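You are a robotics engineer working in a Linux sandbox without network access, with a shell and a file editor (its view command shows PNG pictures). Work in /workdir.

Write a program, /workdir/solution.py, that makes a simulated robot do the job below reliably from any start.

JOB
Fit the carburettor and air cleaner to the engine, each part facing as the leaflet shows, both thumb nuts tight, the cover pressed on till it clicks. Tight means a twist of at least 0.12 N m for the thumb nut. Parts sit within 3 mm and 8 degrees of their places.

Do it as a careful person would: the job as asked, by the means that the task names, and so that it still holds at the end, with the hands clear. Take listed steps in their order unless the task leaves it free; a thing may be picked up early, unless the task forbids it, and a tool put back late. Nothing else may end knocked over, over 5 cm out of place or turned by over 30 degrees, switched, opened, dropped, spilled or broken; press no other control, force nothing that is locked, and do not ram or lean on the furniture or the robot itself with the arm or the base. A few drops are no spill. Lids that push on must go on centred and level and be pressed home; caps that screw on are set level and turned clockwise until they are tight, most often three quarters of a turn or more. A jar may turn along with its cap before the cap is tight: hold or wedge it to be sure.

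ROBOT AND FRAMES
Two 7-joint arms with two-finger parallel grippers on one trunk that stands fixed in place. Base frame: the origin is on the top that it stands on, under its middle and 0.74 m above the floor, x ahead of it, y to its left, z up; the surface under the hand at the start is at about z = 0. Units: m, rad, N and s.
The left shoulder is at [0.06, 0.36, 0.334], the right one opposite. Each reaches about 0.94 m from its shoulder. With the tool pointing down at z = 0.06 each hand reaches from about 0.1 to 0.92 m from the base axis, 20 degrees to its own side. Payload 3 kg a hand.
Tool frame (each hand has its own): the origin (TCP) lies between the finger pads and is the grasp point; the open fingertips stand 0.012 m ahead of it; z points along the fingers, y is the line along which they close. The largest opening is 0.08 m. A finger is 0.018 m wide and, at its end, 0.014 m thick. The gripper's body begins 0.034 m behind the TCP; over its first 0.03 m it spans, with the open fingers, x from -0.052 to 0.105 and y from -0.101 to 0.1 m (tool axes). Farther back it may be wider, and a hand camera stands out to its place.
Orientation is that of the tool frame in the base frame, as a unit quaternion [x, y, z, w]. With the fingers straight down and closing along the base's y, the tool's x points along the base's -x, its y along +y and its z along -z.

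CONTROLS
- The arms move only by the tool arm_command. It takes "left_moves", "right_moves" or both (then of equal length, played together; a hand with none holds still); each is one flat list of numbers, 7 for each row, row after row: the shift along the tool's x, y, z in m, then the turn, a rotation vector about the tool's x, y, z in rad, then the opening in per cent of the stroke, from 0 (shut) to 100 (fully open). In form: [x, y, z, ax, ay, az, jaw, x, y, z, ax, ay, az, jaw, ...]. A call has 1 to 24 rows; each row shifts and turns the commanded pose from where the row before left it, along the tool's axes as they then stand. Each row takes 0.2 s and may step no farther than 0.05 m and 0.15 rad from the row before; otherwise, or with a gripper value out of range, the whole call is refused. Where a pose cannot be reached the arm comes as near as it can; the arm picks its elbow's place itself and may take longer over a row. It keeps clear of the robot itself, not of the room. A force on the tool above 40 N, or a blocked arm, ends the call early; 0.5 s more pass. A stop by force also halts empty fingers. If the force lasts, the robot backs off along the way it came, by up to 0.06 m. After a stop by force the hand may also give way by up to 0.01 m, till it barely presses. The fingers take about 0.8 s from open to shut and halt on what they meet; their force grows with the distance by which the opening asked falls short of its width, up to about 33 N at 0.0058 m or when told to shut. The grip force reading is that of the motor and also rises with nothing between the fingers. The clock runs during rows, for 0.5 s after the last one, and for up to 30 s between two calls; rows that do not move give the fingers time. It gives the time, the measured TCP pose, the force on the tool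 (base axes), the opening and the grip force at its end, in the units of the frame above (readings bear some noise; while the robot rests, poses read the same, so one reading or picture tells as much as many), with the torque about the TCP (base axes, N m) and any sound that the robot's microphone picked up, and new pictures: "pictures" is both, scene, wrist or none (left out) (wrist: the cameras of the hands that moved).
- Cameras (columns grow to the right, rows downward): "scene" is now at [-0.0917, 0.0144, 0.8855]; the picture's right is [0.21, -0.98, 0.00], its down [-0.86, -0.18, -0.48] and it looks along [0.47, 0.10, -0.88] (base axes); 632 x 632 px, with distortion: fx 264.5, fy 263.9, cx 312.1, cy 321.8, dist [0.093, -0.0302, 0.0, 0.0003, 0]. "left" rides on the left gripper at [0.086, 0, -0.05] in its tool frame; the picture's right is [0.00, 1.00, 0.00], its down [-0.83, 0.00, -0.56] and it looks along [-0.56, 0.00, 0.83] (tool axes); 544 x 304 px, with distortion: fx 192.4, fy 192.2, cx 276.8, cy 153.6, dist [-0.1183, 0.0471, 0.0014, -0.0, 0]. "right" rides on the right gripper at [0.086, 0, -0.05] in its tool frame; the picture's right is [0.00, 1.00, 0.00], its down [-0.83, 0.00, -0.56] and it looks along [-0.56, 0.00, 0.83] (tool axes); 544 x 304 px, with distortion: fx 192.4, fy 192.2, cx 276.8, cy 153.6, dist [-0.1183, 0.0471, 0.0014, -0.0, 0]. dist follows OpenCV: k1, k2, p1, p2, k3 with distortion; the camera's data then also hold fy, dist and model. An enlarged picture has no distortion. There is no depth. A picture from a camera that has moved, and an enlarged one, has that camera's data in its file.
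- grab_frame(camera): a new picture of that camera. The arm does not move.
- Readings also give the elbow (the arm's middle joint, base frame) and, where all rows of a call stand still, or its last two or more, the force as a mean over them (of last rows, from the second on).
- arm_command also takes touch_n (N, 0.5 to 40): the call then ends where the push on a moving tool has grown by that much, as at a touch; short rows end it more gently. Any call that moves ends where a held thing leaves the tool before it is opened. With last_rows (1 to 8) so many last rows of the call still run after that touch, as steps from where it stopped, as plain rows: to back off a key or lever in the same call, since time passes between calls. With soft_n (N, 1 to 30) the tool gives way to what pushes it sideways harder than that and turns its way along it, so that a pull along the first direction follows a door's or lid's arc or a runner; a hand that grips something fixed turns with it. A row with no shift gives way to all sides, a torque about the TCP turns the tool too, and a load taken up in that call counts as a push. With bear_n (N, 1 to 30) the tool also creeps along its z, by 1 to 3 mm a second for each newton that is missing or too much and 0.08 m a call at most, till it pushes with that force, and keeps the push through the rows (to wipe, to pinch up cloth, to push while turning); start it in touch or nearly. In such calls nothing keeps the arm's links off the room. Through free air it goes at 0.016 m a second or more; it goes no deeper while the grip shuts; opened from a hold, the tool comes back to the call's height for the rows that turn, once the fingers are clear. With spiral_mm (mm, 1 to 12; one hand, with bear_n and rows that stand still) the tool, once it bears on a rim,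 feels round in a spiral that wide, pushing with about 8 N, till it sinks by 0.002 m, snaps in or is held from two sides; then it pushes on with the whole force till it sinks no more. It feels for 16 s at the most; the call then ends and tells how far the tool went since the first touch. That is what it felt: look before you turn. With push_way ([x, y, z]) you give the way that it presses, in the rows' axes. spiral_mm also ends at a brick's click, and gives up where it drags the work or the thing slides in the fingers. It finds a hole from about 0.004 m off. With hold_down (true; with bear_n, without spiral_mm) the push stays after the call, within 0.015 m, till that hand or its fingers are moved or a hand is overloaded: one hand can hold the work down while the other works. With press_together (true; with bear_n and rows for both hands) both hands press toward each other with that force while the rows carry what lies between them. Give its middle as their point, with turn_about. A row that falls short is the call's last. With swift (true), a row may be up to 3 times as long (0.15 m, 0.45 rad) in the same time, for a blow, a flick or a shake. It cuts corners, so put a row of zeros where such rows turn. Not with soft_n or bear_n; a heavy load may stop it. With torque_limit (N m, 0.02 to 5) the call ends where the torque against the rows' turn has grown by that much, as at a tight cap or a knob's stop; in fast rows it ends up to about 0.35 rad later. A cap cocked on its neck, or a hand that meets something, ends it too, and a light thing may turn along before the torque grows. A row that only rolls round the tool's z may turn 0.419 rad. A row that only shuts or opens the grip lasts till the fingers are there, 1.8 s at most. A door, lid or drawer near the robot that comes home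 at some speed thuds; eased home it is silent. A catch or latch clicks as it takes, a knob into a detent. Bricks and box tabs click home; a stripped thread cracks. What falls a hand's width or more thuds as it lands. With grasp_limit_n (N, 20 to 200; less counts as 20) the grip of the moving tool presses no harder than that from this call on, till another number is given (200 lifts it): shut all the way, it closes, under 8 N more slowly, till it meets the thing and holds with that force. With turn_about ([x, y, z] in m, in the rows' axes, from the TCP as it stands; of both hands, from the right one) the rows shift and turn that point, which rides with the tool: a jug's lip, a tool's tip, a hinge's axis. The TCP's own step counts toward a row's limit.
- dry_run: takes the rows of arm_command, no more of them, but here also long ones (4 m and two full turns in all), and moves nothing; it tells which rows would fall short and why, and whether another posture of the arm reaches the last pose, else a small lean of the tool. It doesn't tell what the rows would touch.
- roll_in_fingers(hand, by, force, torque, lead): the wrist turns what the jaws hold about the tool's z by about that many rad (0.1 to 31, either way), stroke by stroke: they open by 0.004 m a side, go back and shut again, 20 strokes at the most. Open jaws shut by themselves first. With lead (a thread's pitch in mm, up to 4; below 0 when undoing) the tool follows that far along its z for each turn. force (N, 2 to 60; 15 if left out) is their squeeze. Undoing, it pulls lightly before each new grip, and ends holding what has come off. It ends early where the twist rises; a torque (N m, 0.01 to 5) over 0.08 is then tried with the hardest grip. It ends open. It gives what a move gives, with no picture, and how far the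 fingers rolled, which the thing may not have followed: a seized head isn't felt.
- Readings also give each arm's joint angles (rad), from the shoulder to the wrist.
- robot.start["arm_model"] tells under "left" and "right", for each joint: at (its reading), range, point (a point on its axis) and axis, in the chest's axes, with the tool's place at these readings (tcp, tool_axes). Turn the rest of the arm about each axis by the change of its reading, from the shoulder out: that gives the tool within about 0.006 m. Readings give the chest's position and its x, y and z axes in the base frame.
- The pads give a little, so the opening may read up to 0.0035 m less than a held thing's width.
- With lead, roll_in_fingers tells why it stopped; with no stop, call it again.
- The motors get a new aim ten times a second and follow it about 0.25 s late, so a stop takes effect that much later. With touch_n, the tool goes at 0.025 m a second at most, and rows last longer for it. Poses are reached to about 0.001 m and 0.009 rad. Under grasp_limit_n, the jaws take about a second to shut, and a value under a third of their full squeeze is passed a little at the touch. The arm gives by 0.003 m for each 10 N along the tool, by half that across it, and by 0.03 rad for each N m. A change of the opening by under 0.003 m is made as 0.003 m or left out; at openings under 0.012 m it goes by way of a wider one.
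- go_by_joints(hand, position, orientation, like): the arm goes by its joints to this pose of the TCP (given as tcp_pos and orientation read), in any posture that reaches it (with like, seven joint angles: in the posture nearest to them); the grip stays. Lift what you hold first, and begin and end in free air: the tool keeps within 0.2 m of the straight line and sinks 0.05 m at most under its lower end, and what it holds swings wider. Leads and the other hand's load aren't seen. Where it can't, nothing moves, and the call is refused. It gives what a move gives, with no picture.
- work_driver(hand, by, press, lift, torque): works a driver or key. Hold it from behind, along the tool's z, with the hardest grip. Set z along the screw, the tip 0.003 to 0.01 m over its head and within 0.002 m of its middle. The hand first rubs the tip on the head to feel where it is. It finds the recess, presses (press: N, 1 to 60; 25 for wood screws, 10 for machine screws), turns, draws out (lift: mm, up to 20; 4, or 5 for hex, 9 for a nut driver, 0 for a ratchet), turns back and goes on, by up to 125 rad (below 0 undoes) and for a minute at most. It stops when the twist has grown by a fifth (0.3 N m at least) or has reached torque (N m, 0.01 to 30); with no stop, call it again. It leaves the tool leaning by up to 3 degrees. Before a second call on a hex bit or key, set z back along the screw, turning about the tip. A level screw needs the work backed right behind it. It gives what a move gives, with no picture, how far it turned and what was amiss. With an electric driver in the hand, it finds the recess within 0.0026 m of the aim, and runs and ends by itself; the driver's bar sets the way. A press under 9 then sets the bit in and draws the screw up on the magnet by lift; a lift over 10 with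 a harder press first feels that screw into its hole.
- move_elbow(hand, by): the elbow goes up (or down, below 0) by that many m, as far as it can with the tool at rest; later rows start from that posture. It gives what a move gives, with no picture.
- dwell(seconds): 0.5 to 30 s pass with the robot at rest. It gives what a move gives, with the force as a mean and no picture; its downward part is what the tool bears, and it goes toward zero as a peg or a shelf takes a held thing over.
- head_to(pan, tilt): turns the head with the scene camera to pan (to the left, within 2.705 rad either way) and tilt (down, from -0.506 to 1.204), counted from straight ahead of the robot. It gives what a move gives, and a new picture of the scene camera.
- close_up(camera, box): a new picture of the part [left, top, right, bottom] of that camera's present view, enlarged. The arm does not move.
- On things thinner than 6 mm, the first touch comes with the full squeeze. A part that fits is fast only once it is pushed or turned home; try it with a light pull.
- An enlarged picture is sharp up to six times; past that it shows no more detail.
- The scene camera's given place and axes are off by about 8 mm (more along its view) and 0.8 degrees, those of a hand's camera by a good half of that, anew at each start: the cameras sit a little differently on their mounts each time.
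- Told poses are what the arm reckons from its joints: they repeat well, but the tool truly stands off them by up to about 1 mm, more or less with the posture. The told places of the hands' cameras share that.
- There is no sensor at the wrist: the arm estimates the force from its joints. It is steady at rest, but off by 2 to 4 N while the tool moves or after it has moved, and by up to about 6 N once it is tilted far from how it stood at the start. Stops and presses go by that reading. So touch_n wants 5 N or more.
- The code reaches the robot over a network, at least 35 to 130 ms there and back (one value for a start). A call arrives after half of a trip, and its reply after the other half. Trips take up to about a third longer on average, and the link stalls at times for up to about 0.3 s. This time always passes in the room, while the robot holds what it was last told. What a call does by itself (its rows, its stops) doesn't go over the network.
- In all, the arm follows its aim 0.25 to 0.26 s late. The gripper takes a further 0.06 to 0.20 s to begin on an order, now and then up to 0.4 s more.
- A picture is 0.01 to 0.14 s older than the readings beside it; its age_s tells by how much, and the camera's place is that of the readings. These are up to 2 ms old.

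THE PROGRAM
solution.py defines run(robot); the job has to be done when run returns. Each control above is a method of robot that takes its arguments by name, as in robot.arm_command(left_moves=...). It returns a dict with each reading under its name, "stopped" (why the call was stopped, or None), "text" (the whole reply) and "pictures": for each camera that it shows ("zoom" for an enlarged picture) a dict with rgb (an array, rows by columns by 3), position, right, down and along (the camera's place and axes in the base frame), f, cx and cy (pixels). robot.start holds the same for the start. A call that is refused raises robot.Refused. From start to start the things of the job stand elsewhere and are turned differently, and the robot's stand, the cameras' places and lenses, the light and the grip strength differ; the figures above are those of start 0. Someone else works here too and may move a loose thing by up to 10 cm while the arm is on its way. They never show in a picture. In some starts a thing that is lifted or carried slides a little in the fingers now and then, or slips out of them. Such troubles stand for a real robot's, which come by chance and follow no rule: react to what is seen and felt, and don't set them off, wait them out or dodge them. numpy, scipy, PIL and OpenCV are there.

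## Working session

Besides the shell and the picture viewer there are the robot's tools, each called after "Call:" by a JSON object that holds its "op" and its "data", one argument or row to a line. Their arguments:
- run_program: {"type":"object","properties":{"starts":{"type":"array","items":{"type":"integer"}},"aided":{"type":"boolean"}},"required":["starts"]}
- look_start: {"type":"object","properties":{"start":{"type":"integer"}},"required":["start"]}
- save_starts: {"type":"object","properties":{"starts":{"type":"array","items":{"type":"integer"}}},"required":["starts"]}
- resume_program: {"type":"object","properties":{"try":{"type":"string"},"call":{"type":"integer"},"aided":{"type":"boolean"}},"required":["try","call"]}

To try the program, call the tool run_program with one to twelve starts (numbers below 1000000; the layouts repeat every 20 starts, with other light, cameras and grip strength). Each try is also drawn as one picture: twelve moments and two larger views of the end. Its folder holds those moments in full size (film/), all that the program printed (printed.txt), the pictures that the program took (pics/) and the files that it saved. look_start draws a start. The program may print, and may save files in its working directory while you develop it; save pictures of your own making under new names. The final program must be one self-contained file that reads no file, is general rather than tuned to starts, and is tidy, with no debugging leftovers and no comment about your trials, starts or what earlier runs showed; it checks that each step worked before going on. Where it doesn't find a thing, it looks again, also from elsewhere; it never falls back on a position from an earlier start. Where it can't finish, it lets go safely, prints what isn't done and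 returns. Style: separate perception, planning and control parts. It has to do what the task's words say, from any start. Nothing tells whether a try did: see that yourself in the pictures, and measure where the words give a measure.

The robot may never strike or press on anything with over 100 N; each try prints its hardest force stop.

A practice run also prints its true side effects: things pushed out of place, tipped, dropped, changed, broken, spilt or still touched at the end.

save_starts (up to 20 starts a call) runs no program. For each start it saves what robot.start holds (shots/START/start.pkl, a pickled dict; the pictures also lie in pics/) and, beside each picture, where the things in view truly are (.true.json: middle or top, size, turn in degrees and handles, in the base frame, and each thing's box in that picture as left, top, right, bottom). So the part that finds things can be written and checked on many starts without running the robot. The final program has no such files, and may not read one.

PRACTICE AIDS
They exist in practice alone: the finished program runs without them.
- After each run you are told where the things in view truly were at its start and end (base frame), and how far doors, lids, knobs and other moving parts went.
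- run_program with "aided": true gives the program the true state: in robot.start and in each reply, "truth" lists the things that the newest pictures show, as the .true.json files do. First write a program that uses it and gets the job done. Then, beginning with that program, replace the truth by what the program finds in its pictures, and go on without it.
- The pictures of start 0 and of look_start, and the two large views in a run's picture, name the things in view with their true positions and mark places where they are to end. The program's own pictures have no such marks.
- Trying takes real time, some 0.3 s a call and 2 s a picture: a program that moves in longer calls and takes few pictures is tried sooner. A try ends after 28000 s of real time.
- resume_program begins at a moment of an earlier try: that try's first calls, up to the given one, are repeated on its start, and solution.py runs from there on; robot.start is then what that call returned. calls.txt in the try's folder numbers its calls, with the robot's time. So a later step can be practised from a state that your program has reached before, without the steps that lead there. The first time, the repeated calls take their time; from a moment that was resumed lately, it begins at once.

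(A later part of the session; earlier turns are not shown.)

```bash
cd /workdir && cat src/f_job.py
```

```text
# =============================================================================
# The job
# =============================================================================

ATTEMPTS = 12
# Where the hands look over the bench from: ahead of the robot, and aside from the engine.
OVERVIEWS = ((0.365, -0.24), (0.365, 0.24), (0.33, 0.05), (0.33, -0.05), (0.33, 0.42), (0.33, -0.42),
             (0.45, -0.15), (0.45, 0.15))
STROKE_TURN, STROKES = 10 * ROW_ROLL, 18
# Where else to try a part that lands on a rim: along the camera's line of sight, then across it.
PROBES = np.array([(0, 0), (-1.3, 0), (1.3, 0), (0, -1.3), (0, 1.3), (-2.6, 0), (2.6, 0)]) * MM


class GiveUp(Exception):
    """The job cannot be finished."""


@dataclass
class Load:
    """The part in the working hand."""
    part: Part
    grip: Grip
    hold: np.ndarray        # the tool's pose in the part's frame
    tries: int = 0          # how often it has been offered to the engine


class Job:
    def __init__(self, robot):
        self.scene = Scene()
        self.planner = Planner(robot.start, self.scene)
        self.hands = {side: Hand(robot, side) for side in SIDES}
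        self.hand = self.hands['right']     # the one at work
        self.way_out = []                   # poses that lead it back up to free air
        self.load = None
        self.calibrated, self.parked, self.done = set(), set(), []

    def run(self):
        self.persist('engine', self.survey)
        for step in LEAFLET:
            self.fit(step)
            self.done.append(step)

    def fit(self, step):
        self.persist(step.shape.name, partial(self.attempt, step))

    def persist(self, name, task):
        """Does the task, and after a setback takes stock and does it again."""
        for attempt in range(ATTEMPTS):
            try:
                if attempt:
                    self.recover()
                return task()
            except Setback as setback:
                print(f'{name}: {setback}')
        raise GiveUp(f'too many setbacks with the {name}')

    def recover(self):
        """Finds out whether the part is still in the hand, and lifts the hand clear."""
        if self.load:
            self.hand.rest()
            if not self.is_gripping(self.load.grip):
                self.load.part.pose, self.load = None, None
        if not self.load and self.hand.jaws == 0:
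            self.hand.open(self.hand.opening + 8 * MM)
        self.withdraw()

    def stand_down(self):
        """Puts down what is in the hand, on the board or else where it is, and lifts the hand clear."""
        for measure in (self.recover, self.set_down, self.let_go, self.withdraw):
            try:
                measure()
            except (Setback, GiveUp, self.hand.robot.Refused) as why:
                print(f'While clearing the hand: {why}.')

    def let_go(self):
        """Lowers the load straight down till it touches something, and leaves it there."""
        if self.load:
            self.way_out = [self.hand.aim]
            self.hand.feel(shift(z=-self.hand.aim[2, 3]) @ self.hand.aim)
            self.hand.open(self.load.grip.release)
            self.load = None

    # ---- getting about ------------------------------------------------------

    def withdraw(self):
        """Lifts the hand along the way out. If the robot itself is in the way, shifts that for the next try."""
        hand = self.hand
        way = [pose for pose in self.way_out if pose[2, 3] > hand.pose[2, 3]]
        try:
            for stops, speed in ((way[:1], STEADY), (way[1:], FAST)):
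                if stops:
                    hand.glide(*stops, speed=speed)
        except Setback:
            if not hand.stopped:
                aside = shift(*0.015 * self.planner.outward(hand.pose), 3 * MM)
                self.way_out = [aside @ pose for pose in (hand.aim, *way)]
            raise
        self.way_out = []

    def go(self, hand, pose):
        joints = self.planner.chains[hand.side].posture(pose)
        return joints is not None and hand.travel(pose, joints)

    def park(self, side):
        if side not in self.parked:
            self.go(self.hands[side], shift(0.3, 0.66 * SIDES[side], 0.38) @ pointing_down(0.9 * SIDES[side]))
            self.parked.add(side)

    def take_turn(self, side):
        """Puts one hand to work, with the other out of its way."""
        self.withdraw()
        self.park(next(other for other in SIDES if other != side))
        self.parked.discard(side)
        self.hand = self.hands[side]
        if side not in self.calibrated and self.scene.engine is not None:
            self.calibrate()
        return self.hand

    # ---- looking ------------------------------------------------------------

    def overview(self, side, x, y):
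        """The whole picture of a hand's camera from high over a place on the bench, or None."""
        hand = self.take_turn(side)
        return hand.look() if self.go(hand, shift(x, y, 0.42) @ pointing_down(0, 0.35)) else None

    def look_at(self, shape, pose, margin):
        return self.hand.look(apply(pose, shape.hull), margin)

    def screens(self):
        """What may hide the engine from the camera, apart from the fingers."""
        return [(self.load.part.shape.solids, self.hand.pose @ inverse(self.load.hold))] if self.load else []

    def survey(self):
        self.find_engine()
        self.scene.bench = self.scene.engine

    def find_engine(self):
        scene, shape = self.scene, self.scene.assembly()
        for side, y in (('right', -0.1), ('left', 0.1), ('right', -0.3), ('left', 0.3)):
            view = self.overview(side, 0.365, y)
            for spot in colour_spots(view, 'blue', 0.11, 0.02)[:2] if view else ():
                spot[2] = FLANGE_Z
                if not self.go(self.hand, self.planner.viewpoint(side, spot, 0.34)):
                    continue
                view = self.hand.look(spot, 0.07 + shape.radius)
                sighting = identify(shape, view, spot, 0.07)
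                if sighting.sure:
                    flange = match(shape, view, [levelled(sighting.pose, sighting.pose[2, 3])], 0.012, UPRIGHT).pose
                    scene.move_engine(face_engine(self.hand.look(spot, 0.18), levelled(flange, FLANGE_Z)))
                    return self.calibrate()
        raise GiveUp('the engine is not to be seen')

    def calibrate(self):
        """Finds how the camera sits on the hand, from views of the flange from several sides."""
        hand, engine, shape = self.hand, self.scene.engine, self.scene.assembly()
        target = engine[:3, 3] + (0, 0, STUD_HEIGHT * MM / 2)
        views, flanges = [], []
        for distance, yaw, pitch, angle in ((0.34, 0, 0.35, 12), (0.21, -75, 0, 38), (0.22, 0, -0.1, 32),
                                            (0.21, 105, 0, 38), (0.24, 20, 0.3, 52), (0.26, -40, 0.1, 30),
                                            (0.26, 60, 0.1, 30)):
            if len(views) == 5:
                break
            if self.go(hand, self.planner.viewpoint(hand.side, target, distance, yaw * DEG, pitch, angle * DEG)):
                view = self.look_at(shape, engine, 0.025)
                sighting = match(shape, view, [engine @ turn(z=a) for a in (-0.06, 0, 0.06)], 0.03, UPRIGHT)
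                if sighting.sure:
                    views.append(view)
                    flanges.append(sighting.pose)
        if len(views) < 3:
            raise GiveUp(f'the {hand.side} camera does not make out the flange')
        hand.mount, flange = find_mount(shape, views, flanges)
        self.scene.move_engine(nearest_twin(ENGINE, levelled(flange, FLANGE_Z), engine))
        self.calibrated.add(hand.side)

    def search(self):
        """Looks over the bench from one place after another, and then on and against the things
        that stand there, till all parts are found."""
        scene = self.scene
        for on_top, (x, y) in product((False, True), OVERVIEWS):
            missing = [part for part in scene.parts if part.pose is None]
            if not missing:
                return
            view = self.overview('left' if y > 0 else 'right', x, scene.bench[1, 3] + y)
            if view:
                view.balance(scene.bench)
                self.hand.cast = view.cast
                for part in sorted(missing, key=lambda part: -part.shape.radius):
                    self.seek(part, self.planner.haunts(part.shape, view, on_top))

    def seek(self, part, spots):
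        """Zooms in on the spots till one of them is the part."""
        shape, scene = part.shape, self.scene
        kin = [other for other in scene.stack() + scene.loose() if other.shape is shape]
        slack, merit = 0.008 + shape.radius / 2, 0.0
        for spot in spots:
            view = self.hand.look(spot, shape.radius + slack)
            sighting = identify(shape, view, spot, slack)
            middle = apply(sighting.pose, shape.middle[None])
            known = any(np.linalg.norm(other.middle - middle) < shape.radius for other in kin)
            if sighting.sure and sighting.merit > merit and not known and not view.hides(middle):
                part.pose, merit = lift_onto_bench(shape, view, sighting.pose, scene.bench), sighting.merit
            if merit > 0.95:
                return

    def sight_engine(self):
        """Measures again where the engine stands."""
        shape, engine = self.scene.assembly(), self.scene.engine
        sighting = match(shape, self.look_at(shape, engine, 0.008), [engine], 0.008, STANDING, self.screens())
        if sighting.support < 0.55:
            self.set_down()
            self.find_engine()
            raise Setback('the engine was not where it had been')
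        trust = 0.4 if is_near(sighting.pose, engine, 1.5 * MM, 2 * DEG) else 1.0
        self.scene.move_engine(levelled(between(engine, sighting.pose, trust), FLANGE_Z))

    def sight_load(self):
        """Measures how the part sits in the fingers."""
        load, shape = self.load, self.load.part.shape
        pose = self.hand.pose @ inverse(load.hold)
        view = self.look_at(shape, pose, 0.008)
        swung = [self.hand.pose @ turn(y=angle * DEG) @ inverse(load.hold) for angle in (0, -8, 8, -18, 18, -32, 32)]
        sighting = better(refine(shape, [view], pose), match(shape, view, [pose], 0.004))
        if sighting.support < 0.8:
            sighting = better(sighting, match(shape, view, swung, 0.012), 0.1)
        if not sighting.sure:
            load.tries += 1
            raise Setback('it is not in the fingers as it should be')
        seen = nearest_twin(shape, end_for_end(shape, view, sighting.pose), pose)
        if is_near(seen, pose, 1.2 * MM, 2.5 * DEG):
            seen = refine(shape, [view], pose, CLAMPED).pose
        load.hold = inverse(seen) @ self.hand.pose
        if not is_near(seen, pose, 6 * MM, 8 * DEG):
            raise Setback('it has shifted in the fingers')

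    def sight_seated(self, part):
        """The pose of a part on the engine, or None if it is not seen there."""
        shape, seat = part.shape, self.scene.seat(part.step)
        screens = [(self.scene.assembly(part).solids, self.scene.engine)]
        guesses = [shift(z=rise * MM) @ seat for rise in (0, 6, 12, 20, 30, 40, 50)]
        for yaw in (None, -50, 50):
            if yaw is None or self.go(self.hand, self.planner.viewpoint(
                    self.hand.side, part.middle, 0.17 + shape.radius, yaw * DEG, 0, 40 * DEG)):
                view = self.hand.look(apply(np.array(guesses)[[0, 2]], shape.hull).reshape(-1, 3), 0.008)
                sighting = better(*(refine(shape, [view], guess, SLIDING, screens) for guess in guesses[:2]), 0.03)
                if sighting.support < 0.8:
                    sighting = better(sighting, match(shape, view, guesses, 0.004, SLIDING, screens), 0.03)
                if sighting.sure and sighting.colour > 0.15:
                    return sighting.pose
        return None

    # ---- the steps ----------------------------------------------------------

    def attempt(self, step):
        if self.load and self.load.part.shape is not step.shape:
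            self.set_down()
        if not self.load:
            self.search()
        spare = [part for part in self.scene.parts if part.shape is step.shape and part.step in (None, step)]
        part = self.load.part if self.load else min(spare, key=lambda part: (not part.step, part.pose is None))
        if not part.step:
            if not self.load:
                self.fetch(part, step)
            self.insert(step)
        pose = self.sight_seated(part)
        if pose is None:
            part.step = part.pose = None
            raise Setback('it is not on the engine')
        if step.shape is NUT:
            self.tighten(part, pose)
        elif not is_near(pose, self.scene.seat(step), 2.5 * MM, 6 * DEG) or not self.has_caught(part):
            self.push_home(part)

    def has_caught(self, part):
        return part.shape is not COVER or self.hand.clicked

    def fetch(self, part, step):
        """Picks the part up for the engine. Where it lies too awkwardly, lays it or a neighbour out afresh."""
        if part.pose is None:
            raise GiveUp(f'the {part.shape.name} is not to be found')
        if self.take(part, self.planner.to_engine(step)):
            return
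        for moved in (part, *self.scene.neighbours(part)):
            if any(self.take(moved, errand) for errand in self.planner.to_board(moved)):
                self.set_down()
                self.inspect(moved)
                raise Setback(f'the {moved.shape.name} had to be laid out afresh')
        part.misses = []
        self.inspect(part)
        raise Setback('there is no way to take hold of it')

    def take(self, part, errand):
        """Picks the part up in a way that suits the errand. Returns whether there is one."""
        for fetch in self.planner.transfers(part, errand):
            if self.approach(part, fetch):
                self.pick(part, fetch)
                return True
        return False

    def inspect(self, part):
        """Takes a close look at a loose part."""
        hand = self.take_turn('left' if part.pose[1, 3] > self.scene.bench[1, 3] else 'right')
        pose, part.pose = part.pose, None
        for pitch in (0.1, 0.35, 0.6):
            if self.go(hand, self.planner.viewpoint(hand.side, pose[:3, 3], 0.33, 0, pitch)):
                view = self.look_at(part.shape, pose, 0.02)
                sighting = track(part.shape, view, pose, 0.015)
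                if sighting.sure:
                    part.pose = lift_onto_bench(part.shape, view, sighting.pose, self.scene.bench)
                return

    def approach(self, part, fetch):
        """Takes the hand to the top of the way down. Returns whether the arm can go all of it."""
        hand = self.take_turn(fetch.side)
        grasp = part.pose @ fetch.hold
        return hand.travel(fetch.gate, fetch.joints) and hand.can_follow(
            [grasp @ shift(z=-HOVER), grasp @ shift(z=5 * MM)])

    def pick(self, part, fetch):
        hand, shape, grip, planned, views = self.hand, part.shape, fetch.grip, part.pose, []
        hand.jaws, hand.clicked, hand.dropped = grip.opening, False, False
        part.misses.append(planned @ fetch.hold)
        for back, move in ((HOVER, partial(hand.glide, speed=FAST)), (NEAR, partial(self.descend, force=NUDGE))):
            self.way_out.insert(0, hand.aim)
            move(part.pose @ fetch.hold @ shift(z=-back))
            views.append(self.look_at(shape, part.pose, 0.015))
            sighting = track(shape, views[-1], part.pose, 0.012)
            if not sighting.sure:
                part.pose = None
                raise Setback('it is no longer where it was')
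            if len(views) > 1:
                joint = better(*(refine(shape, views, pose) for pose in (sighting.pose, part.pose)))
                sighting = better(settle(shape, views, joint), sighting, 0.15)
            part.pose = nearest_twin(shape, lift_onto_bench(shape, views[-1], sighting.pose, self.scene.bench), planned)
            clear = self.planner.clear_hold(part, grip, fetch.ideal)
            if not clear or not is_near(part.pose, planned, 0.015, 12 * DEG):
                raise Setback('it lies otherwise than it seemed')
        grasp = part.pose @ clear[0]
        hand.glide(grasp @ shift(z=-0.8 * NEAR), speed=SLOW)
        self.descend(grasp, beyond=5 * MM * grip.bottoms)
        # The fingers centre the part between them.
        hold = inverse(part.pose) @ hand.pose @ shift(y=(inverse(hand.pose) @ grasp)[1, 3])
        hand.shut(shape.squeeze)
        if not self.is_gripping(grip):
            raise Setback('the fingers did not close on it')
        self.load, part.misses = Load(part, grip, hold), []
        self.way_out.insert(0, shift(z=12 * MM) @ hand.aim)
        self.withdraw()

    def descend(self, target, force=TOUCH, beyond=0.0):
        """Feels the empty hand down to the target. A touch on the way puts the loose parts in doubt."""
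        self.hand.feel(target @ shift(z=beyond), force)
        if (inverse(target) @ self.hand.pose)[2, 3] > -2.5 * MM:
            return
        if not self.hand.stopped:
            raise Setback('the arm fell short')
        for part in self.scene.loose():
            part.pose = None
        raise Setback('the fingers touched something on the way down')

    def is_gripping(self, grip):
        return not self.hand.dropped and -5 < self.hand.opening / MM - grip.width < 2.5

    def deliver(self, errand):
        """Takes the load to the top of the way down to its goal. Returns that way, or None."""
        hand, load = self.hand, self.load
        delivery = self.planner.delivery(hand.side, load.part, load.grip, load.hold, errand)
        if delivery and hand.travel(delivery.gate, delivery.joints) and hand.can_follow(
                [shift(z=delivery.drop) @ delivery.goal @ load.hold]):
            return delivery
        return None

    def set_down(self):
        """Puts the load on a free spot of the board."""
        hand, load = self.hand, self.load
        if not load:
            return
        self.withdraw()
        delivery = next(filter(None, map(self.deliver, self.planner.to_board(load.part))), None)
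        if not delivery:
            raise GiveUp(f'there is no room to put the {load.part.shape.name} down')
        tool = shift(z=delivery.drop) @ delivery.goal @ load.hold
        self.way_out = [tool @ shift(z=-HOVER), delivery.gate]
        hand.glide(shift(z=HOVER) @ tool, shift(z=NEAR) @ tool)
        hand.feel(shift(z=-3 * MM) @ tool)
        hand.open(load.grip.release)
        load.part.pose, self.load = delivery.goal, None
        self.withdraw()

    def insert(self, step):
        hand, scene, load = self.hand, self.scene, self.load
        part = load.part
        delivery = load.tries < 2 and self.deliver(self.planner.to_engine(step))
        if not delivery:
            self.set_down()
            raise Setback('it needs a fresh grip')
        self.sight_load()
        self.sight_engine()
        goal = nearest_twin(part.shape, scene.seat(step), delivery.goal)
        entry = shift(z=scene.top() + ENTRY - goal[2, 3]) @ goal
        self.way_out = [shift(z=rise) @ entry @ load.hold for rise in (0.03, GATE)]
        hand.glide(self.way_out[0], shift(z=0.004) @ entry @ load.hold)
        load.tries += 1
        if not self.lower(step, goal, entry[2, 3], delivery.drop):
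            raise Setback('it does not find its place')
        if part.shape is COVER:
            hand.feel(shift(z=-0.025) @ hand.aim, PRESS, CREEP)
        hand.open(load.grip.release)
        self.load, part.step, part.pose = None, step, scene.seat(step)
        self.withdraw()

    def lower(self, step, goal, height, drop):
        """Lowers the load from a height, a little aside after each miss. Returns whether it went on."""
        hand, load, shape = self.hand, self.load, step.shape
        guided = FLANGE_Z + step.guided * MM
        for probe in PROBES:
            self.sight_load()
            aside = frame(turn(z=heading(hand.pose))[:3, :2] @ probe) @ goal
            above = shift(z=height - goal[2, 3]) @ aside @ load.hold
            hand.glide(above, speed=SLOW)
            bottom = goal[2, 3] + drop - (0 if drop else 3 * MM)
            for level, speed in ((max(height - 0.014, bottom), CREEP), (bottom, SLOW)):
                hand.feel(shift(z=level - height) @ above, NUDGE, speed)
                if hand.stopped:
                    break
            level = (hand.pose @ inverse(load.hold) @ frame(shape.middle))[2, 3] - shape.height / 2
            if not hand.stopped or level < guided or not self.is_gripping(load.grip):
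                return True
            height = min(height, level + ENTRY)
            hand.glide(shift(z=height - level) @ hand.aim, speed=SLOW)
        return False

    def push_home(self, part):
        """Pushes a part on the engine down with the shut fingers, and feels whether it is seated."""
        hand, way = self.hand, self.planner.push(self.hand.side, part)
        if not way or not hand.travel(way.gate, way.joints):
            raise Setback('it is out of reach for a push')
        hand.open(0.0)
        above = shift(z=way.gate[2, 3] - way.goal[2, 3]) @ way.goal
        self.way_out = [above]
        hand.glide(above)
        hand.feel(shift(z=-0.02) @ way.goal, PRESS if part.shape is COVER else NUDGE)
        if hand.pose[2, 3] > way.goal[2, 3] + 1 * MM or not self.has_caught(part):
            raise Setback('it will not go home')
        self.withdraw()

    def tighten(self, part, nut):
        hand, chain = self.hand, self.planner.chains[self.hand.side]
        seat = self.scene.seat(part.step)
        reach = seat[:2, 3] - chain.shoulder[:2]
        tool = frame(seat[:3, 3] + (0, 0, NUT.height + 2 * MM)) @ pointing_down(np.arctan2(reach[1], reach[0]))
        gate = shift(z=0.07) @ tool
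        if not self.go(hand, gate):
            raise Setback('the nut is out of reach')
        hand.jaws = NUT.grips[0].release + 2 * MM
        self.way_out = [gate]
        hand.glide(shift(z=0.025) @ tool)
        nut = match(NUT, self.look_at(NUT, nut, 0.008), [levelled(nut, nut[2, 3])], 0.003, LEVEL).pose
        tool[:2, 3] = (nut[:2, 3] + seat[:2, 3]) / 2
        hand.glide(shift(z=0.022) @ tool, speed=SLOW)
        self.descend(tool)
        middle = (chain.low[6] + chain.high[6]) / 2
        hand.roll((middle - hand.joints[6]) * chain.roll_sense - STROKE_TURN / 2)
        sighting = match(NUT, self.look_at(NUT, nut, 0.008), [nut], 0.004, HEIGHT_KNOWN)
        heights = []
        while sighting.sure and len(heights) < STROKES:
            hand.stroke(STROKE_TURN, 1.0 * MM)
            sighting = refine(NUT, [self.look_at(NUT, sighting.pose, 0.008)], sighting.pose, SCREWING)
            heights.append(sighting.pose[2, 3] - seat[2, 3])
            # The fingers twist it as hard as they can once they have slid round it for two strokes.
            if sighting.sure and len(heights) > 2 and heights[-3] - heights[-1] < 0.6 * MM and heights[-1] < 2.5 * MM:
                return self.withdraw()
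        raise Setback('it is not seen to run down')


def run(robot):
    job = Job(robot)
    try:
        job.run()
    except (GiveUp, Setback, robot.Refused) as why:
        job.stand_down()
        left = ', '.join(step.shape.name for step in LEAFLET[len(job.done):])
        print(f'Stopped: {why}. Not fitted: {left}.')
    else:
        print('The carburettor and the air cleaner are fitted.')
```

```bash
cd /workdir && cat src/c_perception.py
```

```text
# =============================================================================
# Perception
# =============================================================================

class View:
    """An undistorted picture of a hand camera, with the hand's state when it was taken."""

    def __init__(self, picture, tool, opening, mount, cast):
        self.rgb = picture['rgb']
        self.focal, self.centre = picture['f'], np.array([picture['cx'], picture['cy']])
        self.size = np.array(self.rgb.shape[1::-1])
        self.tool, self.mount, self.cast = tool, mount, cast
        self.gripper = ([block(*box) for box in (*finger_boxes(opening), HOUSING)], tool)
        self.tone = cv2.GaussianBlur(tone_of(self.rgb), (0, 0), 0.9)
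        self.shares = None

    @property
    def camera(self):
        return self.tool @ self.mount

    def project(self, points):
        """Pixels of points that are given in the camera's frame."""
        return points[..., :2] / np.maximum(points[..., 2:], 0.01) * self.focal + self.centre

    def pixels(self, points):
        return self.project(apply(inverse(self.camera), np.atleast_2d(points)))

    def inside(self, pixels, border=2):
        return np.all((pixels > border) & (pixels < self.size - 1 - border), axis=-1)

    def pixel_size(self, point):
        return apply(inverse(self.camera), np.atleast_2d(point))[0, 2] / self.focal

    def hides(self, point):
        """Whether the gripper stands between the camera and the point."""
        point = apply(inverse(self.tool), np.atleast_2d(point))
        sight = self.mount[:3, 3] - point
        return runs_into(self.gripper[0], point, sight / np.linalg.norm(sight), 3 * MM, 20)[0]

    def colour_share(self, colour):
        """For each pixel, how surely it has this colour of the palette rather than another."""
        if self.shares is None:
            self.shares = colour_shares(self.tone - self.cast)
        return self.shares[colour]

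    def balance(self, bench):
        """Takes the camera's colour cast from the wood of the board."""
        pixels = self.pixels(apply(bench, BOARD_TOP))
        cast = np.median(sample(self.tone, pixels[self.inside(pixels)]), 0) - tone_of(PALETTE['wood'][0])
        self.cast, self.shares = cast - cast.mean(), None


def tone_of(rgb):
    return np.log(np.asarray(rgb, np.float32) + 25)


def sample(image, pixels):
    pixels = np.asarray(pixels, np.float32)
    flat = pixels.reshape(len(pixels), -1, 2)
    values = cv2.remap(image, flat, None, cv2.INTER_LINEAR, borderMode=cv2.BORDER_REPLICATE)
    return values.reshape(pixels.shape[:-1] + image.shape[2:])


def colour_shares(tone):
    """Softly sorts the pixels into the palette, by hue far more than by brightness."""
    axes = np.array([[12, -12, 0], [4.5, 4.5, -9], [0.9, 0.9, 0.9]], np.float32).T
    names, shades = zip(*((name, shade) for name in PALETTE for shade in PALETTE[name]))
    shades = tone_of(shades) @ axes
    score = (tone.reshape(-1, 3) @ axes) @ shades.T - 0.5 * (shades ** 2).sum(1)
    score = np.exp(np.maximum(score - score.max(1, keepdims=True), -30))
    score /= score.sum(1, keepdims=True)
    return {name: score[:, np.array(names) == name].sum(1).reshape(tone.shape[:2]) for name in PALETTE}


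def visible_edges(shape, pose, view, screens=(), thorough=True):
    """The shape's edges and the limbs of its shafts, as far as the camera can see them.

    Screens are other bodies that may hide it, each as its solids and its pose.
    """
    eye = (inverse(pose) @ view.camera)[:3, 3]
    edges = [shape.edges]
    for x, radius, low, high in np.reshape(shape.shafts, (-1, 4)) * MM:
        spread = np.arccos(min(radius / np.hypot(eye[0] - x, eye[1]), 1))
        for angle in np.arctan2(eye[1], eye[0] - x) + np.array([spread, -spread]):
            edges += [(x + radius * np.cos(angle), radius * np.sin(angle), z, 0, 0, 1, 0)
                      for z in np.arange(low, high, 2 * MM)]
    edges = np.vstack(edges)
    sight = eye - edges[:, :3]
    sight /= np.linalg.norm(sight, axis=1, keepdims=True)
    seen = ~runs_into(shape.solids, edges[:, :3], sight, -0.25 * MM, 20 if thorough else 3)
    seen &= (np.abs((sight * edges[:, 3:6]).sum(1)) < 0.96) & (edges[:, 6] * sight[:, 2] >= 0)
    edges, sight = edges[seen], sight[seen]
    # Where the side of a sheet shows, its outline is the edge of the far face.
    edges[:, 2] -= edges[:, 6] * (edges[:, 4] * sight[:, 0] > edges[:, 3] * sight[:, 1])
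    for solids, place in (view.gripper, *screens) if thorough else ():
        relative = inverse(place) @ pose
        clear = ~runs_into(solids, apply(relative, edges[:, :3]), sight @ relative[:3, :3].T, 0.4 * MM, 14)
        edges, sight = edges[clear], sight[clear]
    return edges


def project_edges(view, relative, edges):
    """Pixels and image normals of edges, for a pose relative to the camera."""
    pixels = view.project(apply(relative, edges[:, :3]))
    along = view.project(apply(relative, edges[:, :3] + 0.1 * MM * edges[:, 3:6])) - pixels
    along /= np.linalg.norm(along, axis=1, keepdims=True) + 1e-12
    return pixels, along[:, ::-1] * [1, -1]


def nearest_edges(view, pixels, normals, reach):
    """How far along each normal the picture has a clear edge, and whether it has one."""
    offsets = np.arange(-np.ceil(reach) - 2, np.ceil(reach) + 2.1, 0.5)
    spots = pixels[:, None] + offsets[:, None] * normals[:, None]
    sideways = normals[:, None, ::-1] * [1.5, -1.5]
    profile = sum(sample(view.tone, spots + k * sideways) for k in (-1, 0, 1)) / 3
    slope = np.linalg.norm(profile[:, 3:] - profile[:, :-3], axis=2) / 1.5
    before, here, after = slope[:, :-2], slope[:, 1:-1], slope[:, 2:]
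    offsets = offsets[1:-4] + 0.75
    peak = (here >= before) & (here > after) & (here > 0.022)
    merit = peak * here / (here + 0.08) * np.exp(-0.5 * (offsets / (0.6 * reach)) ** 2)
    best = (np.arange(len(pixels)), merit.argmax(1))
    bend = np.minimum(before[best] - 2 * here[best] + after[best], -1e-9)
    offset = offsets[best[1]] + np.clip(0.25 * (before[best] - after[best]) / bend, -0.25, 0.25)
    return offset, peak[best] & view.inside(pixels + offset[:, None] * normals)


@dataclass
class Sighting:
    shape: Shape
    pose: np.ndarray
    support: float = 0.0    # share of the edges that the views bear out
    colour: float = 0.0     # share of the part's surface that has its colour

    @property
    def merit(self):
        return self.support + 0.3 * self.colour

    @property
    def sure(self):
        return self.support > self.shape.proof and self.merit > 0.75


def better(first, second, margin=0.0):
    return second if second.merit > first.merit + margin else first


FREE = np.array([5 * MM, 5 * MM, 5 * MM, 0.15, 0.15, 0.15])
LEVEL = np.array([5 * MM, 5 * MM, 2 * MM, 1e-4, 1e-4, 0.15])
UPRIGHT = np.array([8 * MM, 8 * MM, 8 * MM, 0.012, 0.012, 0.1])
PINNED = np.array([0.5 * MM, 0.5 * MM, 0.5 * MM, 0.004, 0.004, 0.004])
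STANDING = np.array([5 * MM, 5 * MM, 0.3 * MM, 1e-4, 1e-4, 0.1])
SLIDING = np.array([0.7 * MM, 0.7 * MM, 5 * MM, 0.05, 0.05, 0.03])
CLAMPED = np.array([0.25 * MM, 0.25 * MM, 0.4 * MM, 0.01, 0.01, 0.01])
HEIGHT_KNOWN = np.array([3 * MM, 3 * MM, 0.3 * MM, 1e-4, 1e-4, 1e-4])
SCREWING = np.array([0.1 * MM, 0.1 * MM, 2 * MM, 1e-4, 1e-4, 1e-4])
REACHES = np.array([2.5, 2, 1.4, 1, 0.7, 0.7]) * MM
VIEW_WORTH = 40             # the edges in a view err together, so they count as this many at most


def edge_errors(view, edges, poses, reach):
    """Offsets of the picture's edges from those of poses[0], their rates toward the other
    poses, and the share that agrees. The unit is what an edge can be trusted to."""
    relative = inverse(view.camera) @ poses
    pixel = max(apply(relative[0], edges[:, :3])[:, 2].mean() / view.focal, 0.05 * MM)
    grain = max(1.0, 0.35 * MM / pixel)
    pixels, normals = project_edges(view, relative[0], edges)
    offset, found = nearest_edges(view, pixels, normals, max(reach / pixel, 1.5))
    rates = ((view.project(apply(relative[1:], edges[:, :3])) - pixels) * normals).sum(2).T
    agreeing = (found & (np.abs(offset) < 1.3 * grain)).sum()
    return (offset[found] / grain, rates[found] / grain,
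            agreeing / max(view.inside(pixels).sum(), 0.6 * len(pixels)))


def colour_agreement(shape, view, pose):
    shares = [sample(view.colour_share(colour), view.pixels(apply(pose, points))).mean()
              for colour, points in shape.colours]
    return float(np.mean(shares))


def refine(shape, views, guess, spread=FREE, screens=()):
    """The pose, expected within spread of the guess, that fits the edges in the views best."""
    centred, x = guess @ frame(shape.middle), np.zeros(6)
    probes = np.vstack([np.zeros(6), np.eye(6) * 1e-5])
    seen = [(view, visible_edges(shape, guess, view, screens)) for view in views]
    if any(len(edges) < 12 for _, edges in seen):
        return Sighting(shape, guess)
    for reach in REACHES:
        poses = np.array([nudged(centred, x + probe) for probe in probes]) @ frame(-shape.middle)
        errors, rates, supports = zip(*(edge_errors(*entry, poses, reach) for entry in seen))
        errors, rates, step = np.concatenate(errors), np.vstack(rates) * 1e5, np.zeros(6)
        worth = min(1.0, VIEW_WORTH * len(views) / max(len(errors), 1))
        for width in np.geomspace(max(reach / (0.5 * MM), 1.0), 0.7, 4):
            weighted = worth * rates.T / (1 + ((errors - rates @ step) / width) ** 2)
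            step = np.linalg.solve(weighted @ rates + np.diag(spread ** -2),
                                   weighted @ errors - x * spread ** -2)
        x = x + step
    pose = nudged(centred, x) @ frame(-shape.middle)
    return Sighting(shape, pose, min(supports), colour_agreement(shape, views[-1], pose))


def solve_mount(views, flanges):
    """The camera's true mount and the flange's pose, from where each view alone put the flange."""
    points = ENGINE.edges[::6, :3]
    first = levelled(flanges[0], FLANGE_Z)
    seen = [view.project(apply(inverse(view.camera) @ nearest_twin(ENGINE, flange, first), points))
            for view, flange in zip(views, flanges)]
    sizes = [view.pixel_size(first[:3, 3]) for view in views]
    spread = np.array([8 * MM] * 3 + [0.02] * 3 + [0.03, 0.03, 0.5 * MM, 0.002, 0.002, 0.1])

    def errors(x):
        mount, flange = nudged(CAMERA_MOUNT, x[:6]), nudged(first, x[6:])
        return [(view.project(apply(inverse(view.tool @ mount) @ flange, points)) - pixels) * size
                for view, pixels, size in zip(views, seen, sizes)]

    x = least_squares(lambda x: np.r_[np.ravel(errors(x)) / (0.8 * MM), x / spread],
                      np.zeros(12), x_scale=spread).x
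    return nudged(CAMERA_MOUNT, x[:6]), nudged(first, x[6:])


def find_mount(shape, views, flanges):
    """Solves for the mount, each time after fitting the views afresh from the last result."""
    for _ in range(2):
        mount, flange = solve_mount(views, flanges)
        for view in views:
            view.mount = mount
        flanges = [refine(shape, [view], flange, PINNED).pose for view in views]
    return solve_mount(views, flanges)


def match(shape, view, guesses, slack, spread=FREE, screens=(), tries=3):
    """Slides each guess over the picture by up to slack, and refines the likeliest ones."""
    pixel = view.pixel_size(apply(guesses[0], shape.middle[None]))
    scale = min(1.0, pixel / (min(1.1 * MM, shape.radius / 14)))
    span = int(np.ceil(slack / pixel * scale))
    small = cv2.resize(view.tone, None, fx=scale, fy=scale, interpolation=cv2.INTER_AREA)
    across, down = (cv2.Sobel(small, cv2.CV_32F, k, 1 - k, scale=0.125) for k in (1, 0))
    bearing = np.dstack([(across ** 2 - down ** 2).sum(2), 2 * (across * down).sum(2)])
    bearing /= (across ** 2 + down ** 2).sum(2)[..., None] + 0.06 ** 2
    bearing = np.pad(cv2.GaussianBlur(bearing, (0, 0), 0.8), [(span, span), (span, span), (0, 0)])
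    windows = sliding_window_view(bearing, (2 * span + 1, 2 * span + 1), (0, 1))
    camera, ranked = view.camera, []
    for guess in guesses:
        edges = visible_edges(shape, guess, view, screens, thorough=len(guesses) < 10)[::2]
        relative = inverse(camera) @ guess
        pixels, normals = project_edges(view, relative, edges)
        shown = view.inside(pixels, 1 / scale)
        if shown.sum() < 8:
            continue
        u, v = np.round((pixels[shown] + 0.5) * scale - 0.5).astype(int).T
        nx, ny = normals[shown].T
        wanted = np.c_[nx ** 2 - ny ** 2, 2 * nx * ny].astype(np.float32)
        score = np.tensordot(wanted, windows[v, u], 2) / np.sqrt(len(edges))
        row, column = np.unravel_index(score.argmax(), score.shape)
        slide = camera[:3, :2] @ (np.array([column, row]) - span) * pixel / scale
        ranked.append((score.max(), frame(slide) @ guess))
    ranked.sort(key=lambda entry: -entry[0])
    found = [refine(shape, [view], pose, spread, screens) for _, pose in ranked[:tries]]
    return max(found, key=lambda sighting: sighting.merit, default=Sighting(shape, guesses[0]))


WORK_AREA = np.array([[0.11, -0.8], [0.6, 0.8]])


def colour_spots(view, colour, radius, height, wall=1.0):
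    """Points at a height where the view shows a disc or ring of the colour, the clearest first."""
    camera, cell = view.camera, max(radius / 8, 1.5 * MM)
    corners = np.array([[0, 0], [1, 0], [0, 1], [1, 1]]) * view.size
    rays = np.c_[(corners - view.centre) / view.focal, np.ones(4)] @ camera[:3, :3].T
    ground = camera[:2, 3] + rays[:, :2] * (camera[2, 3] - height) / np.maximum(-rays[:, 2:], 0.3)
    low, high = np.maximum(ground.min(0), WORK_AREA[0]), np.minimum(ground.max(0), WORK_AREA[1])
    if np.any(high - low < 2 * cell):
        return []
    grid = np.stack(np.meshgrid(*map(np.arange, low, high, (cell, cell)), [height], indexing='ij'), -1)[:, :, 0]
    pixels = view.pixels(grid)
    patch = sample(view.colour_share(colour), pixels) * view.inside(pixels).astype(np.float32)
    size = radius / cell
    offsets = np.arange(-int(1.7 * size), int(1.7 * size) + 1)
    distance = np.hypot(*np.meshgrid(offsets, offsets))
    disc, rim = distance <= size, (distance > 1.2 * size) & (distance <= 1.7 * size)
    ring = disc & (distance >= size - wall / cell)
    response = cv2.filter2D(patch, -1, ring / ring.sum() - rim / rim.sum(), borderType=cv2.BORDER_CONSTANT)
    peaks = (response == cv2.dilate(response, disc.astype(np.uint8))) & (response > 0.06)
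    return list(grid[peaks][np.argsort(-response[peaks])])


def likely_spots(view, shape, level):
    """Where the view shows something of the shape's colour and size, if it lies at this level."""
    spots = colour_spots(view, shape.colours[0][0], shape.radius + 1 * MM,
                         level + max(shape.height / 2, 8 * MM), shape.solids[0][7] + 8 * MM)
    return [spot for spot in spots if abs(spot[1] - view.camera[1, 3]) < 0.33 and not view.hides(spot)]


def postures(shape, middle):
    """The ways in which the shape may lie with its middle at a point."""
    yaws = np.arange(0, 2 * np.pi / shape.fold, 12 * DEG) if shape.fold else [0.0]
    turns = [turn(z=yaw) for yaw in yaws]
    yaws = yaws if shape.fold else np.arange(0, np.pi, 15 * DEG)
    turns += [turn(z=yaw) @ rest for rest in shape.rests for yaw in yaws]
    return [frame(middle) @ turned @ frame(-shape.middle) for turned in turns]


def leanings(shape, pose):
    """The shape, about as it is seen, leaning every way."""
    centred = frame(apply(pose, shape.middle[None])[0])
    return [centred @ turn(angle * np.cos(way), angle * np.sin(way)) @ turn(z=heading(pose)) @ frame(-shape.middle)
            for angle in (0.15, 0.3, 0.5) for way in np.arange(8) * np.pi / 4]


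def knurling_lead(view, pose):
    """How much more ribbed the nut looks near its top than near its foot, as a logarithm."""
    eye = (inverse(pose) @ view.camera)[:3, 3]
    angles = np.arctan2(eye[1], eye[0]) + np.arange(-50, 51, 2) * DEG
    points = np.array([[(8 * np.cos(angle), 8 * np.sin(angle), z) for angle in angles] for z in np.ravel(NUT_BANDS)])
    bands = sample(view.tone, view.pixels(apply(pose, points * MM))).reshape(2, -1, len(angles), 3).mean((1, 3))
    foot, top = np.abs(bands[:, 4:] + bands[:, :-4] - 2 * bands[:, 2:-2]).mean(1) + 1e-3
    return np.log(top / foot)


def end_for_end(shape, view, pose):
    """The pose, turned over if it is that of a nut whose knurling shows at the other end."""
    return pose @ shape.turned_over if shape is NUT and knurling_lead(view, pose) < -0.2 else pose


def settle(shape, views, sighting, screens=()):
    """Tries the sighting level, facing the other way and turned over, and keeps what fits best."""
    if shape.fold == 1:
        same, other = (refine(shape, views, sighting.pose @ turn(z=angle), screens=screens) for angle in (0, np.pi))
        sighting = better(same, other, 0.02)
    sighting = replace(sighting, pose=end_for_end(shape, views[-1], sighting.pose))
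    if abs(sighting.pose[2, 2]) > np.cos(12 * DEG):
        middle = apply(sighting.pose, shape.middle[None])[0]
        way_up = UPSIDE_DOWN if sighting.pose[2, 2] < 0 else np.eye(4)
        flat = frame(middle) @ turn(z=heading(sighting.pose)) @ way_up @ frame(-shape.middle)
        flat = refine(shape, views, flat, LEVEL, screens)
        if flat.support > sighting.support - 0.03:
            return flat
    return sighting


def identify(shape, view, middle, slack, screens=()):
    """Looks for the shape, lying any way, near a point."""
    sighting = match(shape, view, postures(shape, middle), slack, screens=screens, tries=4)
    if shape.radius > 20 * MM and sighting.support < 0.95 and sighting.colour > 0.3:
        sighting = better(sighting, match(shape, view, leanings(shape, sighting.pose), slack / 2, screens=screens))
    if shape.fold and sighting.support < 0.95:
        spun = [sighting.pose @ turn(z=yaw) for yaw in np.arange(0, 2 * np.pi / shape.fold, 4 * DEG)]
        sighting = better(sighting, match(shape, view, spun, 4 * MM, screens=screens))
    return settle(shape, [view], sighting, screens)


def track(shape, view, pose, slack, screens=()):
    """Looks for the shape near a pose, and failing that lying any way around there."""
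    sighting = settle(shape, [view], match(shape, view, [pose], slack, screens=screens), screens)
    if sighting.support < 0.85:
        other = identify(shape, view, apply(pose, shape.middle[None])[0], 2 * slack, screens)
        if other.colour > 0.15:
            sighting = better(sighting, other, 0.02)
    return replace(sighting, pose=nearest_twin(shape, sighting.pose, pose))


def lift_onto_bench(shape, view, pose, bench):
    """The pose drawn toward the camera till the part is no longer sunk in the bench."""
    sight = view.camera[:3, 3] - pose[:3, 3]
    sunk = -clearance(BENCH, apply(inverse(bench) @ pose, shape.hull)).min()
    return frame(sight / sight[2] * max(sunk, 0)) @ pose


def face_engine(view, flange):
    """The flange's pose with x toward the spark plug, where the stand lies bare."""
    poses = [flange @ twin for twin in twins(ENGINE)]
    return max(poses, key=lambda pose: sample(view.colour_share('blue'),
                                              view.pixels(apply(pose, BARE_STAND))).mean())
```

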